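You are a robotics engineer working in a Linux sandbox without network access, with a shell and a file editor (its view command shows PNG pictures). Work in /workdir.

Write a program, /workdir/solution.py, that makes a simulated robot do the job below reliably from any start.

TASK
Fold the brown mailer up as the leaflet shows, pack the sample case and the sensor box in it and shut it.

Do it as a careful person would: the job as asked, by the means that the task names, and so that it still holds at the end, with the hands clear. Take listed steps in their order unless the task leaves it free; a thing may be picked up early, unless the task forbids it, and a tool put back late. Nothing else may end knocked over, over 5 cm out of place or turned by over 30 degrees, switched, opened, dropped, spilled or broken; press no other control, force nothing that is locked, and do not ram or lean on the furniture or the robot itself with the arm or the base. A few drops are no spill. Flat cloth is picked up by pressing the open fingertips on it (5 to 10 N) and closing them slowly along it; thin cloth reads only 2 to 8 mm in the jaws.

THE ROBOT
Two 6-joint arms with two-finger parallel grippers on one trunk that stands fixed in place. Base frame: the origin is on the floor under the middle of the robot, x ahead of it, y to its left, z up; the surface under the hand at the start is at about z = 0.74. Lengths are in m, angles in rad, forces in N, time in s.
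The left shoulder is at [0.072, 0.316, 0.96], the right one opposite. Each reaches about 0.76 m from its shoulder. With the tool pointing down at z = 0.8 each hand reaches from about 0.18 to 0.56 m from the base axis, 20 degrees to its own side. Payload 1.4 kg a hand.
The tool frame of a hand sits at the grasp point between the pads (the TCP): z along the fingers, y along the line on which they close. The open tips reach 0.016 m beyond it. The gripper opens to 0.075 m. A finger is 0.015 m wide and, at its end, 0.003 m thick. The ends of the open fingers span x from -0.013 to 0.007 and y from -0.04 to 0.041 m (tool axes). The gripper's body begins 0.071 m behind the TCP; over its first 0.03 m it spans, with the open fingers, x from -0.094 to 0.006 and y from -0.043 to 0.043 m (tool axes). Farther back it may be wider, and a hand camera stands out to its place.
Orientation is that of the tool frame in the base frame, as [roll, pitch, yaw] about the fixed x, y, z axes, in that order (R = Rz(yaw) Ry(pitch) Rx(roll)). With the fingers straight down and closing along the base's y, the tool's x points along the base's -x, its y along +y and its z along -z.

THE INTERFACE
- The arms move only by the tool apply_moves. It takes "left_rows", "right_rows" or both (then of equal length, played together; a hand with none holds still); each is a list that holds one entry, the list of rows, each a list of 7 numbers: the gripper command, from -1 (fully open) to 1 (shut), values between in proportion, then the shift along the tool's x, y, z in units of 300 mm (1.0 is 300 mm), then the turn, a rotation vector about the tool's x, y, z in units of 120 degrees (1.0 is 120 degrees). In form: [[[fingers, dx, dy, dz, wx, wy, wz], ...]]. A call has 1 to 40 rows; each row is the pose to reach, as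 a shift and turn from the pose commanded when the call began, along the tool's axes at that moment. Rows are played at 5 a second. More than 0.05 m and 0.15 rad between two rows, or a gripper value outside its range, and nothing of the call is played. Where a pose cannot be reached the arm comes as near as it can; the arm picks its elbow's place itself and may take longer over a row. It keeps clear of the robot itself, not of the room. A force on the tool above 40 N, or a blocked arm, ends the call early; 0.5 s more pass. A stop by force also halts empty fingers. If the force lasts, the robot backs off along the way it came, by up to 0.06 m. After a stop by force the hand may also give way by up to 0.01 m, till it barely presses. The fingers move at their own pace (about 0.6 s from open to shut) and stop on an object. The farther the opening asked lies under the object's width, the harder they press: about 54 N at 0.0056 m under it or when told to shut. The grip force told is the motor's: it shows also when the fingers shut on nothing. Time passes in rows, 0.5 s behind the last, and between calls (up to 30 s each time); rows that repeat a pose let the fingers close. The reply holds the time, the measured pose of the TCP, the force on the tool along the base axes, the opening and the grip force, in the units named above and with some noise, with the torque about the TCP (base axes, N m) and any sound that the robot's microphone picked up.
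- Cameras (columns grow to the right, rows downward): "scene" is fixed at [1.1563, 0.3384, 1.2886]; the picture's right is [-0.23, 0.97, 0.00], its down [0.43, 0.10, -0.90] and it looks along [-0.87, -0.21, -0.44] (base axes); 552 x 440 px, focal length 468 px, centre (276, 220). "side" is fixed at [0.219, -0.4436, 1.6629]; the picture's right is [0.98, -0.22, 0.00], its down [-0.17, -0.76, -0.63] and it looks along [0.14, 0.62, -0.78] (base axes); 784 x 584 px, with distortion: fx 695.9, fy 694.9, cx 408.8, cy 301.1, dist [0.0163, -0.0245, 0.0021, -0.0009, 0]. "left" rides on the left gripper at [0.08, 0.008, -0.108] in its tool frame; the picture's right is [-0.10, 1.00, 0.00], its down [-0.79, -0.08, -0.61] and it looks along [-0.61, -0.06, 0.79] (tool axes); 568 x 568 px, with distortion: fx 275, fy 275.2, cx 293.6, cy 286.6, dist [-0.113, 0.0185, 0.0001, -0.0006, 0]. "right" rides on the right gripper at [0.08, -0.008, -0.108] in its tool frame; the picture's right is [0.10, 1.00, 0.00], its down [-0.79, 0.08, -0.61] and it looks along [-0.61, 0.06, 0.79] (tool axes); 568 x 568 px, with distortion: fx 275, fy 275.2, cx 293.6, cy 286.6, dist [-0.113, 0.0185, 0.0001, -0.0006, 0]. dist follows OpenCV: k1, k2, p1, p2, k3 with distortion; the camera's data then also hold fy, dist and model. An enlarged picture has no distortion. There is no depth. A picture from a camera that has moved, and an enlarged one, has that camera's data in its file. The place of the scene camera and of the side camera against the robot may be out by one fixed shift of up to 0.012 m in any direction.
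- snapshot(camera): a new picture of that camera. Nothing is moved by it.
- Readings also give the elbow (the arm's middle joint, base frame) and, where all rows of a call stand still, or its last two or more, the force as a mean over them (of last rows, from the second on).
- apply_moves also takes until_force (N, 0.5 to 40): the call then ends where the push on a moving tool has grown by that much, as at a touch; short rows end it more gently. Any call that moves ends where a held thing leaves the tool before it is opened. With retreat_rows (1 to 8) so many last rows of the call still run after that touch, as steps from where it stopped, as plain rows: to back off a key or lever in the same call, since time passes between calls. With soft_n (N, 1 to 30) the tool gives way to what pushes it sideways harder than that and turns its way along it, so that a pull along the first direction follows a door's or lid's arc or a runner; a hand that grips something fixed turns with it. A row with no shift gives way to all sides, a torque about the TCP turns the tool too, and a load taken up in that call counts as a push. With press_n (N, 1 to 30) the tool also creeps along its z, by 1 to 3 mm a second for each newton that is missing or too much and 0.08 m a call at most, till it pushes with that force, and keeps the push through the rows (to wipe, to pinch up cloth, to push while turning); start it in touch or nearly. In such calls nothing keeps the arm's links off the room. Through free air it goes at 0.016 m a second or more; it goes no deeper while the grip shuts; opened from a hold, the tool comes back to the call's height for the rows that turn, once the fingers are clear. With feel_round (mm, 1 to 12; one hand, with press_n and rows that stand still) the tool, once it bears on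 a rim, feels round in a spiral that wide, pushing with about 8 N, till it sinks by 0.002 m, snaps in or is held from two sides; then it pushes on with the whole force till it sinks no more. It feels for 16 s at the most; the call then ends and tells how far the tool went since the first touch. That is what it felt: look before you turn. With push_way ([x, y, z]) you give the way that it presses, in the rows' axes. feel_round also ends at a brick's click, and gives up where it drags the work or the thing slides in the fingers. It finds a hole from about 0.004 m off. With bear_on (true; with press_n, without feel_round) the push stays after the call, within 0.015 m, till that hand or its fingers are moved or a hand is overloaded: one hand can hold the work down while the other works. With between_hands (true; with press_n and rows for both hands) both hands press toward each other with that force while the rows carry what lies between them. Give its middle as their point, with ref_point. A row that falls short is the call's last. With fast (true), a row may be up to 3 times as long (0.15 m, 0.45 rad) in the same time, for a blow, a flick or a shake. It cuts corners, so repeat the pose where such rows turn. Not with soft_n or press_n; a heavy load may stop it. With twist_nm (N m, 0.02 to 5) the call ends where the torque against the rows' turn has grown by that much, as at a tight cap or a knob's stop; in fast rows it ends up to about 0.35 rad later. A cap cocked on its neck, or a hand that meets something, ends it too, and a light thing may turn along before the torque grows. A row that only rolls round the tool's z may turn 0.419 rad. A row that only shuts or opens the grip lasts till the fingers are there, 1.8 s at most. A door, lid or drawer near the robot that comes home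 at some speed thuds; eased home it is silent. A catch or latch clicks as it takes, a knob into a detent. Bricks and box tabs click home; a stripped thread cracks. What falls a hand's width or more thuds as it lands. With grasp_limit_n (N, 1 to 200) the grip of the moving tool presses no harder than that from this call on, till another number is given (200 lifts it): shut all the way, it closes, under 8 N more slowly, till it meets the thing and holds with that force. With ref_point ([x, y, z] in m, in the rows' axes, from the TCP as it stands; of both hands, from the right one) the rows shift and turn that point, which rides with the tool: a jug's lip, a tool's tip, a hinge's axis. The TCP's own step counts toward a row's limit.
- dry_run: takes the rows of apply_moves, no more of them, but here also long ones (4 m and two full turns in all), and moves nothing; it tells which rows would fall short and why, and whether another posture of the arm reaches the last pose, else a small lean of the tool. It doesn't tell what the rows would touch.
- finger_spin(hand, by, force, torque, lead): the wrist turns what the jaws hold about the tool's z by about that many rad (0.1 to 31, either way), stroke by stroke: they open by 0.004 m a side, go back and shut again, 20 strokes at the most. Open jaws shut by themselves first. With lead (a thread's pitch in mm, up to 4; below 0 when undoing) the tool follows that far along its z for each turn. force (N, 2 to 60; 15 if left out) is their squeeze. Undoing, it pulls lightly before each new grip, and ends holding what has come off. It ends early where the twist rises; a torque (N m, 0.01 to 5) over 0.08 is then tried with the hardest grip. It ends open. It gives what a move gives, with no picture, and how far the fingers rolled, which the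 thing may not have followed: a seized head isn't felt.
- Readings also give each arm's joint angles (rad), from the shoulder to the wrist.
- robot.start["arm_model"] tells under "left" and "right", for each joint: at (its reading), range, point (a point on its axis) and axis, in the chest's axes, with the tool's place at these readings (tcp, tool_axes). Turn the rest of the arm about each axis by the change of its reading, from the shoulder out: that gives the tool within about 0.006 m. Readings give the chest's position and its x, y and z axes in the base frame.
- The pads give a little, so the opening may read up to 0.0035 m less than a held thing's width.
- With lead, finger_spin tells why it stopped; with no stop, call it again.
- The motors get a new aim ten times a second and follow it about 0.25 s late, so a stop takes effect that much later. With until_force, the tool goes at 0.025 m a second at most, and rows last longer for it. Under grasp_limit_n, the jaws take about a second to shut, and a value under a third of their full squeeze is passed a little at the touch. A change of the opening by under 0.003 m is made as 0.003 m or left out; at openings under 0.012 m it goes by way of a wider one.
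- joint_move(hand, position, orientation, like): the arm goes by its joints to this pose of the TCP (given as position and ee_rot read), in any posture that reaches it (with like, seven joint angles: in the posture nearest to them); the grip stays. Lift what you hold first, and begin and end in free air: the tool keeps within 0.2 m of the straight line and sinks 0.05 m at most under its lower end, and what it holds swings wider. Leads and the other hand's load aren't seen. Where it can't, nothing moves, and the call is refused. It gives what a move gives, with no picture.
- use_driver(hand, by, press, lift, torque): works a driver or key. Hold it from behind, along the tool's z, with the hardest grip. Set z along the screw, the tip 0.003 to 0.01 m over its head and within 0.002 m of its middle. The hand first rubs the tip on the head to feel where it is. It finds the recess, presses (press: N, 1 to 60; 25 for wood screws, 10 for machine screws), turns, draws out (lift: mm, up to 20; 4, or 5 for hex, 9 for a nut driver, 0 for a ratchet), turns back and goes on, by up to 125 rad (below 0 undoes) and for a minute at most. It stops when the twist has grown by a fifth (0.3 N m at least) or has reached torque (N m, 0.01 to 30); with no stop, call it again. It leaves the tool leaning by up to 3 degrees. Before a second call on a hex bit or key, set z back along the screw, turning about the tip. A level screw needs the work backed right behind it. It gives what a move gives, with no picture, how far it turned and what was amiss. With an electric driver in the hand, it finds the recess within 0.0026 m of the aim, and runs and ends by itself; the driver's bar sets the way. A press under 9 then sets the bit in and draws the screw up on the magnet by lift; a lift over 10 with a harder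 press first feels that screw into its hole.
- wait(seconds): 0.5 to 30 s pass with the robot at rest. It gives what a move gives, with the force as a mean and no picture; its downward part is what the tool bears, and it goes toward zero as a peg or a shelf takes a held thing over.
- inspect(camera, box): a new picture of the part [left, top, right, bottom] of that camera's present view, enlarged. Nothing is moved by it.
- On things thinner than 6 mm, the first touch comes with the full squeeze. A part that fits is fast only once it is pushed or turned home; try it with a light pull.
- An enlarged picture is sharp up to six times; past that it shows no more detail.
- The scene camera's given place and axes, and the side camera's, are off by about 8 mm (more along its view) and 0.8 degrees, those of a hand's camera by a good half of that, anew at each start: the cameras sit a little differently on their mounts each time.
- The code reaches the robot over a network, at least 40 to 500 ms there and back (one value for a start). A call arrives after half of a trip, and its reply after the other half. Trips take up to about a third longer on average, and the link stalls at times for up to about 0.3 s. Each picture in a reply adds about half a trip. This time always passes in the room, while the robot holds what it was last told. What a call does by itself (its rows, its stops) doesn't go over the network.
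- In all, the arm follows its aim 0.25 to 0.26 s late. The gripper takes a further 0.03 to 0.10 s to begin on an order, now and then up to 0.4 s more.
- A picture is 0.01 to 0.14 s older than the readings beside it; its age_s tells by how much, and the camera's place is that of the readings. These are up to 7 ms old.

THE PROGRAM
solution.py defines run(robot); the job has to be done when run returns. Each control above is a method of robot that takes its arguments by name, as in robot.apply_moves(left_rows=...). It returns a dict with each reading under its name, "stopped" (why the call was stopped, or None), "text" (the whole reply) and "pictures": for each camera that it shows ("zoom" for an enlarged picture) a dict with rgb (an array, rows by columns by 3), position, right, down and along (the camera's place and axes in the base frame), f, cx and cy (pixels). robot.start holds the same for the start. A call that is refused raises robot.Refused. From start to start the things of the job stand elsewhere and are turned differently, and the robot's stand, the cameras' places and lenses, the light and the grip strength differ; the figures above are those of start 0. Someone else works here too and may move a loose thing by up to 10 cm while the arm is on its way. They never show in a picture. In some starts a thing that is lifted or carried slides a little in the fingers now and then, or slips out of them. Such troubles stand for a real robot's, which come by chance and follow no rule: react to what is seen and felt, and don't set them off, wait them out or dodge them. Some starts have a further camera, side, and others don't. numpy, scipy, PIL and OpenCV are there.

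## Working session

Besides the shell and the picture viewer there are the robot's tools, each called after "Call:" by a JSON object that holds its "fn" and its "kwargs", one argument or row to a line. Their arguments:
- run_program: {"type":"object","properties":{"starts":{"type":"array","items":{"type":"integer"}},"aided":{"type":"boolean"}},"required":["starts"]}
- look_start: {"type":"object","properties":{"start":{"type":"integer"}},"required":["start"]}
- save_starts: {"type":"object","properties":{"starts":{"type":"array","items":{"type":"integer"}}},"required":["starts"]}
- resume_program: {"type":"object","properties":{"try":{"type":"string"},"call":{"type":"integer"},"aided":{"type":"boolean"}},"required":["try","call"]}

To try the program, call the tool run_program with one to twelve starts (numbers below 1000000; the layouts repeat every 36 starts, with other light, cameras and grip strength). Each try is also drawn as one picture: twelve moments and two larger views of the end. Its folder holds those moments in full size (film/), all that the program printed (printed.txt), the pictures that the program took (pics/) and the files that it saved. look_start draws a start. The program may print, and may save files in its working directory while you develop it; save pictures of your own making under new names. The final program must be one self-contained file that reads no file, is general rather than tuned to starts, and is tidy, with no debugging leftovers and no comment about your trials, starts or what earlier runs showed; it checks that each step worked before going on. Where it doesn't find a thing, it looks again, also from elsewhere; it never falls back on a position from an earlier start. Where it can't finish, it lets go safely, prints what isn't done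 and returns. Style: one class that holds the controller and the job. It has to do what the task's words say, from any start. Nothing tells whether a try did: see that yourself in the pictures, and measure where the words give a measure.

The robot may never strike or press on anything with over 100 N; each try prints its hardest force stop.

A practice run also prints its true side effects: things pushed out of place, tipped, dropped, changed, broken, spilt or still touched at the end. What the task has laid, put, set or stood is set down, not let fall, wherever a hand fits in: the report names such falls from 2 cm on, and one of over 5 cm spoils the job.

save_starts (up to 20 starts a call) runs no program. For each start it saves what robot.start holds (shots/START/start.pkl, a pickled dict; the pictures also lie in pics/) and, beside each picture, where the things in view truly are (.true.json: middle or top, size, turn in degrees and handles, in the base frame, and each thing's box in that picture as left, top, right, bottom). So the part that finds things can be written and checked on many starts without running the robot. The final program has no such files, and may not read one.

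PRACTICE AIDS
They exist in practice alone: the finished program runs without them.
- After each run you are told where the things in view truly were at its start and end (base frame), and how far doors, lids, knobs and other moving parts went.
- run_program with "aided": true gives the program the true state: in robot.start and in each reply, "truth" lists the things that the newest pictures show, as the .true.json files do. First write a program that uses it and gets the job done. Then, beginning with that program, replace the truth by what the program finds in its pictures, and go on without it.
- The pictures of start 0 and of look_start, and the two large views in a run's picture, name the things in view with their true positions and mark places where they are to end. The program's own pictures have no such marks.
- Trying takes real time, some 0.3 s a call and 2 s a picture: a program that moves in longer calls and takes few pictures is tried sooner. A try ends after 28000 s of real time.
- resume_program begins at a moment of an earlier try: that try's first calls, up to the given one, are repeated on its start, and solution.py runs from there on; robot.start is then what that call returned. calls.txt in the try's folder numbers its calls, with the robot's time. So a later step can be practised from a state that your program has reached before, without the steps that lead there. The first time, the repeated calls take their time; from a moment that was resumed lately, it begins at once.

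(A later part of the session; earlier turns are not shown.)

Call:
{"fn": "run_program", "kwargs": {
  "starts": [4,23,35,8],
  "aided": true
}}

```text
start 4: the program ran to its end; ended at 9 s after 4 calls; force stops 0; side effects: none; picture: runs/060_start4/film.png
truly, at the start (base frame, m): brown mailer middle [0.467, 0.094, 0.741], turned -165.0 degrees; sample case middle [0.374, 0.407, 0.749], turned -57.0 degrees; brown mailer inside top [0.468, 0.09, 0.743], turned -165.0 degrees; sensor box middle [0.461, -0.361, 0.75], turned 82.0 degrees; brown mailer right back ear middle [0.362, -0.036, 0.741], turned to 0.0 degrees (shut 90.0, open 0.0); brown mailer right lid wing middle [0.401, -0.129, 0.741], turned to 0.0 degrees (shut 90.0, open 0.0); brown mailer right inner wall middle [0.262, 0.038, 0.741], turned to -0.0 degrees (shut 90.0, open 0.0); brown mailer right wall top middle [0.296, 0.048, 0.741], turned to -0.0 degrees (shut 90.0, open 0.0); brown mailer right outer wall middle [0.331, 0.057, 0.741], turned to -0.0 degrees (shut 90.0, open 0.0); brown mailer right front ear middle [0.311, 0.153, 0.741], turned to -0.0 degrees (shut 90.0, open 0.0); brown mailer lid middle [0.518, -0.096, 0.741], turned to 0.0 degrees (shut 90.0, open 0.0); brown mailer back wall middle [0.492, -0.002, 0.741], turned to -0.0 degrees (shut 90.0, open 0.0); brown mailer front wall middle [0.441, 0.189, 0.741], turned to 0.0 degrees (shut 90.0, open 0.0); brown mailer tuck flap middle [0.542, -0.187, 0.741], turned to -0.0 degrees (shut 90.0, open 0.0); brown mailer left front ear middle [0.572, 0.223, 0.741], turned to -0.0 degrees (shut 90.0, open 0.0); brown mailer left lid wing middle [0.635, -0.066, 0.741], turned to 0.0 degrees (shut 90.0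, open 0.0)
truly, at the end (base frame, m): brown mailer middle [0.467, 0.094, 0.741], turned -165.0 degrees; sample case middle [0.374, 0.407, 0.749], turned -57.0 degrees; brown mailer inside top [0.468, 0.09, 0.743], turned -165.0 degrees; sensor box middle [0.461, -0.361, 0.75], turned 82.0 degrees; brown mailer front wall middle [0.441, 0.189, 0.741], turned to 0.0 degrees (shut 90.0, open 0.0); brown mailer right front ear middle [0.311, 0.153, 0.741], turned to -0.0 degrees (shut 90.0, open 0.0); brown mailer left front ear middle [0.572, 0.223, 0.741], turned to -0.0 degrees (shut 90.0, open 0.0); brown mailer right outer wall middle [0.331, 0.057, 0.741], turned to -0.0 degrees (shut 90.0, open 0.0); brown mailer tuck flap middle [0.542, -0.187, 0.741], turned to -0.0 degrees (shut 90.0, open 0.0); brown mailer right wall top middle [0.296, 0.048, 0.741], turned to -0.0 degrees (shut 90.0, open 0.0); brown mailer right lid wing middle [0.401, -0.129, 0.741], turned to 0.0 degrees (shut 90.0, open 0.0); brown mailer left outer wall middle [0.603, 0.13, 0.741], turned to 0.0 degrees (shut 90.0, open 0.0); brown mailer right inner wall middle [0.262, 0.038, 0.741], turned to -0.0 degrees (shut 90.0, open 0.0); brown mailer lid middle [0.518, -0.096, 0.741], turned to 0.0 degrees (shut 90.0, open 0.0); brown mailer left wall top middle [0.637, 0.14, 0.741], turned to 0.0 degrees (shut 90.0, open 0.0); brown mailer back wall middle [0.492, -0.002, 0.741], turned to -0.0 degrees (shut 90.0, open 0.0)
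truly, parts that move: brown mailer right back ear turns from 90 (shut) to 0 (open) degrees: 0 at the start, 0 to 0 on the way, 0 at the end; brown mailer right lid wing turns from 90 (shut) to 0 (open) degrees: 0 at the start, 0 to 0 on the way, 0 at the end; brown mailer right inner wall turns from 90 (shut) to 0 (open) degrees: -0 at the start, -0 to -0 on the way, -0 at the end; brown mailer right wall top turns from 90 (shut) to 0 (open) degrees: -0 at the start, -0 to -0 on the way, -0 at the end; brown mailer right outer wall turns from 90 (shut) to 0 (open) degrees: -0 at the start, -0 to -0 on the way, -0 at the end; brown mailer right front ear turns from 90 (shut) to 0 (open) degrees: -0 at the start, -0 to -0 on the way, -0 at the end; brown mailer lid turns from 90 (shut) to 0 (open) degrees: 0 at the start, 0 to 0 on the way, 0 at the end; brown mailer back wall turns from 90 (shut) to 0 (open) degrees: -0 at the start, -0 to -0 on the way, -0 at the end
ppend(balls(t, self.read_joints(t), self.read_gap(t)))
                         ~~~~~~~~~~~~~~~~^^^
  File "solution.py", line 558, in read_joints
    return np.delete(self.reply[NAME[s] + '_joint angles'], 2)
                     ~~~~~~~~~~^^^^^^^^^^^^^^^^^^^^^^^^^^^
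KeyError: 'right_joint angles'

start 23: the program ran to its end; ended at 7 s after 4 calls; force stops 0; side effects: none; picture: runs/060_start23/film.png
truly, at the start (base frame, m): brown mailer middle [0.358, 0.316, 0.741], turned 154.0 degrees; sample case middle [0.289, 0.573, 0.749], turned -20.0 degrees; brown mailer inside top [0.357, 0.312, 0.743], turned 154.0 degrees; sensor box middle [0.484, -0.257, 0.75], turned 41.0 degrees; brown mailer right back ear middle [0.194, 0.286, 0.741], turned to 0.0 degrees (shut 90.0, open 0.0); brown mailer right outer wall middle [0.231, 0.377, 0.741], turned to -0.0 degrees (shut 90.0, open 0.0); brown mailer back wall middle [0.315, 0.226, 0.741], turned to -0.0 degrees (shut 90.0, open 0.0); brown mailer right wall top middle [0.199, 0.392, 0.741], turned to -0.0 degrees (shut 90.0, open 0.0); brown mailer right inner wall middle [0.167, 0.408, 0.741], turned to -0.0 degrees (shut 90.0, open 0.0); brown mailer right lid wing middle [0.163, 0.19, 0.741], turned to 0.0 degrees (shut 90.0, open 0.0); brown mailer right front ear middle [0.279, 0.462, 0.741], turned to -0.0 degrees (shut 90.0, open 0.0); brown mailer lid middle [0.273, 0.139, 0.741], turned to -0.0 degrees (shut 90.0, open 0.0); brown mailer front wall middle [0.401, 0.405, 0.741], turned to 0.0 degrees (shut 90.0, open 0.0); brown mailer left back ear middle [0.438, 0.169, 0.741], turned to 0.0 degrees (shut 90.0, open 0.0); brown mailer left outer wall middle [0.485, 0.255, 0.741], turned to 0.0 degrees (shut 90.0, open 0.0); brown mailer tuck flap middle [0.233, 0.054, 0.741], turned to -0.0 degrees (shut 90.0, open 0.0)
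truly, at the end (base frame, m): brown mailer middle [0.358, 0.316, 0.741], turned 154.0 degrees; sample case middle [0.289, 0.573, 0.749], turned -20.0 degrees; brown mailer inside top [0.357, 0.312, 0.743], turned 154.0 degrees; sensor box middle [0.484, -0.257, 0.75], turned 41.0 degrees; brown mailer back wall middle [0.315, 0.226, 0.741], turned to -0.0 degrees (shut 90.0, open 0.0); brown mailer left outer wall middle [0.485, 0.255, 0.741], turned to 0.0 degrees (shut 90.0, open 0.0); brown mailer front wall middle [0.401, 0.405, 0.741], turned to 0.0 degrees (shut 90.0, open 0.0); brown mailer left back ear middle [0.438, 0.169, 0.741], turned to 0.0 degrees (shut 90.0, open 0.0); brown mailer left wall top middle [0.518, 0.239, 0.741], turned to 0.0 degrees (shut 90.0, open 0.0); brown mailer left front ear middle [0.522, 0.346, 0.741], turned to -0.0 degrees (shut 90.0, open 0.0); brown mailer right outer wall middle [0.231, 0.377, 0.741], turned to -0.0 degrees (shut 90.0, open 0.0); brown mailer left inner wall middle [0.55, 0.224, 0.741], turned to 0.0 degrees (shut 90.0, open 0.0); brown mailer lid middle [0.273, 0.139, 0.741], turned to -0.0 degrees (shut 90.0, open 0.0); brown mailer right back ear middle [0.194, 0.286, 0.741], turned to 0.0 degrees (shut 90.0, open 0.0); brown mailer right front ear middle [0.279, 0.462, 0.741], turned to -0.0 degrees (shut 90.0, open 0.0); brown mailer left lid wing middle [0.382, 0.085, 0.741], turned to 0.0 degrees (shut 90.0, open 0.0)
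truly, parts that move: brown mailer right back ear turns from 90 (shut) to 0 (open) degrees: 0 at the start, 0 to 0 on the way, 0 at the end; brown mailer right outer wall turns from 90 (shut) to 0 (open) degrees: -0 at the start, -0 to -0 on the way, -0 at the end; brown mailer back wall turns from 90 (shut) to 0 (open) degrees: -0 at the start, -0 to -0 on the way, -0 at the end; brown mailer right wall top turns from 90 (shut) to 0 (open) degrees: -0 at the start, -0 to -0 on the way, -0 at the end; brown mailer right inner wall turns from 90 (shut) to 0 (open) degrees: -0 at the start, -0 to -0 on the way, -0 at the end; brown mailer right lid wing turns from 90 (shut) to 0 (open) degrees: 0 at the start, 0 to 0 on the way, 0 at the end; brown mailer right front ear turns from 90 (shut) to 0 (open) degrees: -0 at the start, -0 to -0 on the way, -0 at the end; brown mailer lid turns from 90 (shut) to 0 (open) degrees: -0 at the start, -0 to -0 on the way, -0 at the end
ppend(balls(t, self.read_joints(t), self.read_gap(t)))
                         ~~~~~~~~~~~~~~~~^^^
  File "solution.py", line 558, in read_joints
    return np.delete(self.reply[NAME[s] + '_joint angles'], 2)
                     ~~~~~~~~~~^^^^^^^^^^^^^^^^^^^^^^^^^^^
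KeyError: 'right_joint angles'

start 35: the program ran to its end; ended at 8 s after 4 calls; force stops 0; side effects: none; picture: runs/060_start35/film.png
truly, at the start (base frame, m): brown mailer middle [0.27, 0.041, 0.741], turned -77.0 degrees; sample case middle [0.529, 0.268, 0.749], turned 15.0 degrees; brown mailer inside top [0.274, 0.042, 0.743], turned -77.0 degrees; sensor box middle [0.283, -0.339, 0.75], turned 29.0 degrees; brown mailer right wall top middle [0.31, -0.131, 0.741], turned to 0.0 degrees (shut 90.0, open 0.0); brown mailer right inner wall middle [0.318, -0.165, 0.741], turned to 0.0 degrees (shut 90.0, open 0.0); brown mailer right outer wall middle [0.302, -0.096, 0.741], turned to 0.0 degrees (shut 90.0, open 0.0); brown mailer right front ear middle [0.205, -0.112, 0.741], turned to -0.0 degrees (shut 90.0, open 0.0); brown mailer right back ear middle [0.396, -0.068, 0.741], turned to 0.0 degrees (shut 90.0, open 0.0); brown mailer left inner wall middle [0.223, 0.248, 0.741], turned to 0.0 degrees (shut 90.0, open 0.0); brown mailer front wall middle [0.174, 0.019, 0.741], turned to 0.0 degrees (shut 90.0, open 0.0); brown mailer back wall middle [0.367, 0.064, 0.741], turned to -0.0 degrees (shut 90.0, open 0.0); brown mailer right lid wing middle [0.49, -0.033, 0.741], turned to 0.0 degrees (shut 90.0, open 0.0); brown mailer left wall top middle [0.231, 0.214, 0.741], turned to 0.0 degrees (shut 90.0, open 0.0); brown mailer left back ear middle [0.335, 0.195, 0.741], turned to 0.0 degrees (shut 90.0, open 0.0); brown mailer left outer wall middle [0.239, 0.179, 0.741], turned to 0.0 degrees (shut 90.0, open 0.0)
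truly, at the end (base frame, m): brown mailer middle [0.27, 0.041, 0.741], turned -77.0 degrees; sample case middle [0.529, 0.268, 0.749], turned 15.0 degrees; brown mailer inside top [0.274, 0.042, 0.743], turned -77.0 degrees; sensor box middle [0.283, -0.339, 0.75], turned 29.0 degrees; brown mailer left lid wing middle [0.436, 0.204, 0.741], turned to 0.0 degrees (shut 90.0, open 0.0); brown mailer left back ear middle [0.335, 0.195, 0.741], turned to 0.0 degrees (shut 90.0, open 0.0); brown mailer left inner wall middle [0.223, 0.248, 0.741], turned to 0.0 degrees (shut 90.0, open 0.0); brown mailer left wall top middle [0.231, 0.214, 0.741], turned to 0.0 degrees (shut 90.0, open 0.0); brown mailer left outer wall middle [0.239, 0.179, 0.741], turned to 0.0 degrees (shut 90.0, open 0.0); brown mailer lid middle [0.462, 0.085, 0.741], turned to -0.0 degrees (shut 90.0, open 0.0); brown mailer back wall middle [0.367, 0.064, 0.741], turned to -0.0 degrees (shut 90.0, open 0.0); brown mailer tuck flap middle [0.553, 0.106, 0.741], turned to -0.0 degrees (shut 90.0, open 0.0); brown mailer right inner wall middle [0.318, -0.165, 0.741], turned to 0.0 degrees (shut 90.0, open 0.0); brown mailer left front ear middle [0.145, 0.151, 0.741], turned to -0.0 degrees (shut 90.0, open 0.0); brown mailer right wall top middle [0.31, -0.131, 0.741], turned to 0.0 degrees (shut 90.0, open 0.0); brown mailer right back ear middle [0.396, -0.068, 0.741], turned to 0.0 degrees (shut 90.0, open 0.0)
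truly, parts that move: brown mailer right wall top turns from 90 (shut) to 0 (open) degrees: 0 at the start, 0 to 0 on the way, 0 at the end; brown mailer right inner wall turns from 90 (shut) to 0 (open) degrees: 0 at the start, 0 to 0 on the way, 0 at the end; brown mailer right outer wall turns from 90 (shut) to 0 (open) degrees: 0 at the start, 0 to 0 on the way, 0 at the end; brown mailer right front ear turns from 90 (shut) to 0 (open) degrees: -0 at the start, -0 to -0 on the way, -0 at the end; brown mailer right back ear turns from 90 (shut) to 0 (open) degrees: 0 at the start, 0 to 0 on the way, 0 at the end; brown mailer left inner wall turns from 90 (shut) to 0 (open) degrees: 0 at the start, 0 to 0 on the way, 0 at the end; brown mailer front wall turns from 90 (shut) to 0 (open) degrees: 0 at the start, 0 to 0 on the way, 0 at the end; brown mailer back wall turns from 90 (shut) to 0 (open) degrees: -0 at the start, -0 to -0 on the way, -0 at the end
ppend(balls(t, self.read_joints(t), self.read_gap(t)))
                         ~~~~~~~~~~~~~~~~^^^
  File "solution.py", line 558, in read_joints
    return np.delete(self.reply[NAME[s] + '_joint angles'], 2)
                     ~~~~~~~~~~^^^^^^^^^^^^^^^^^^^^^^^^^^^
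KeyError: 'right_joint angles'

start 8: the program ran to its end; ended at 7 s after 4 calls; force stops 0; side effects: none; picture: runs/060_start8/film.png
truly, at the start (base frame, m): brown mailer middle [0.535, 0.203, 0.741], turned 97.0 degrees; sample case middle [0.545, 0.495, 0.749], turned -177.0 degrees; brown mailer inside top [0.531, 0.202, 0.743], turned 97.0 degrees; sensor box middle [0.704, -0.14, 0.75], turned 39.0 degrees; brown mailer right lid wing middle [0.324, 0.299, 0.741], turned to 0.0 degrees (shut 90.0, open 0.0); brown mailer right back ear middle [0.421, 0.325, 0.741], turned to 0.0 degrees (shut 90.0, open 0.0); brown mailer right inner wall middle [0.509, 0.413, 0.741], turned to 0.0 degrees (shut 90.0, open 0.0); brown mailer right wall top middle [0.513, 0.378, 0.741], turned to 0.0 degrees (shut 90.0, open 0.0); brown mailer tuck flap middle [0.247, 0.168, 0.741], turned to -0.0 degrees (shut 90.0, open 0.0)
truly, at the end (base frame, m): brown mailer middle [0.535, 0.203, 0.741], turned 97.0 degrees; sample case middle [0.545, 0.495, 0.749], turned -177.0 degrees; brown mailer inside top [0.531, 0.202, 0.743], turned 97.0 degrees; sensor box middle [0.704, -0.14, 0.75], turned 39.0 degrees; brown mailer right lid wing middle [0.324, 0.299, 0.741], turned to 0.0 degrees (shut 90.0, open 0.0); brown mailer right back ear middle [0.421, 0.325, 0.741], turned to 0.0 degrees (shut 90.0, open 0.0); brown mailer back wall middle [0.436, 0.191, 0.741], turned to -0.0 degrees (shut 90.0, open 0.0); brown mailer lid middle [0.34, 0.179, 0.741], turned to -0.0 degrees (shut 90.0, open 0.0); brown mailer right outer wall middle [0.518, 0.343, 0.741], turned to 0.0 degrees (shut 90.0, open 0.0); brown mailer right wall top middle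 [0.513, 0.378, 0.741], turned to 0.0 degrees (shut 90.0, open 0.0); brown mailer tuck flap middle [0.247, 0.168, 0.741], turned to -0.0 degrees (shut 90.0, open 0.0); brown mailer right inner wall middle [0.509, 0.413, 0.741], turned to 0.0 degrees (shut 90.0, open 0.0); brown mailer left lid wing middle [0.353, 0.058, 0.741], turned to 0.0 degrees (shut 90.0, open 0.0); brown mailer right front ear middle [0.616, 0.348, 0.741], turned to -0.0 degrees (shut 90.0, open 0.0); brown mailer left back ear middle [0.454, 0.057, 0.741], turned to 0.0 degrees (shut 90.0, open 0.0); brown mailer front wall middle [0.633, 0.215, 0.741], turned to 0.0 degrees (shut 90.0, open 0.0)
truly, parts that move: brown mailer right lid wing turns from 90 (shut) to 0 (open) degrees: 0 at the start, 0 to 0 on the way, 0 at the end; brown mailer right back ear turns from 90 (shut) to 0 (open) degrees: 0 at the start, 0 to 0 on the way, 0 at the end; brown mailer right inner wall turns from 90 (shut) to 0 (open) degrees: 0 at the start, 0 to 0 on the way, 0 at the end; brown mailer right wall top turns from 90 (shut) to 0 (open) degrees: 0 at the start, 0 to 0 on the way, 0 at the end; brown mailer tuck flap turns from 90 (shut) to 0 (open) degrees: -0 at the start, -0 to -0 on the way, -0 at the end; brown mailer left inner wall turns from 90 (shut) to 0 (open) degrees: 0 at the start, 0 to 0 on the way, 0 at the end; brown mailer left lid wing turns from 90 (shut) to 0 (open) degrees: 0 at the start, 0 to 0 on the way, 0 at the end; brown mailer left back ear turns from 90 (shut) to 0 (open) degrees: 0 at the start, 0 to 0 on the way, 0 at the end
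ppend(balls(t, self.read_joints(t), self.read_gap(t)))
                         ~~~~~~~~~~~~~~~~^^^
  File "solution.py", line 558, in read_joints
    return np.delete(self.reply[NAME[s] + '_joint angles'], 2)
                     ~~~~~~~~~~^^^^^^^^^^^^^^^^^^^^^^^^^^^
KeyError: 'right_joint angles'
```

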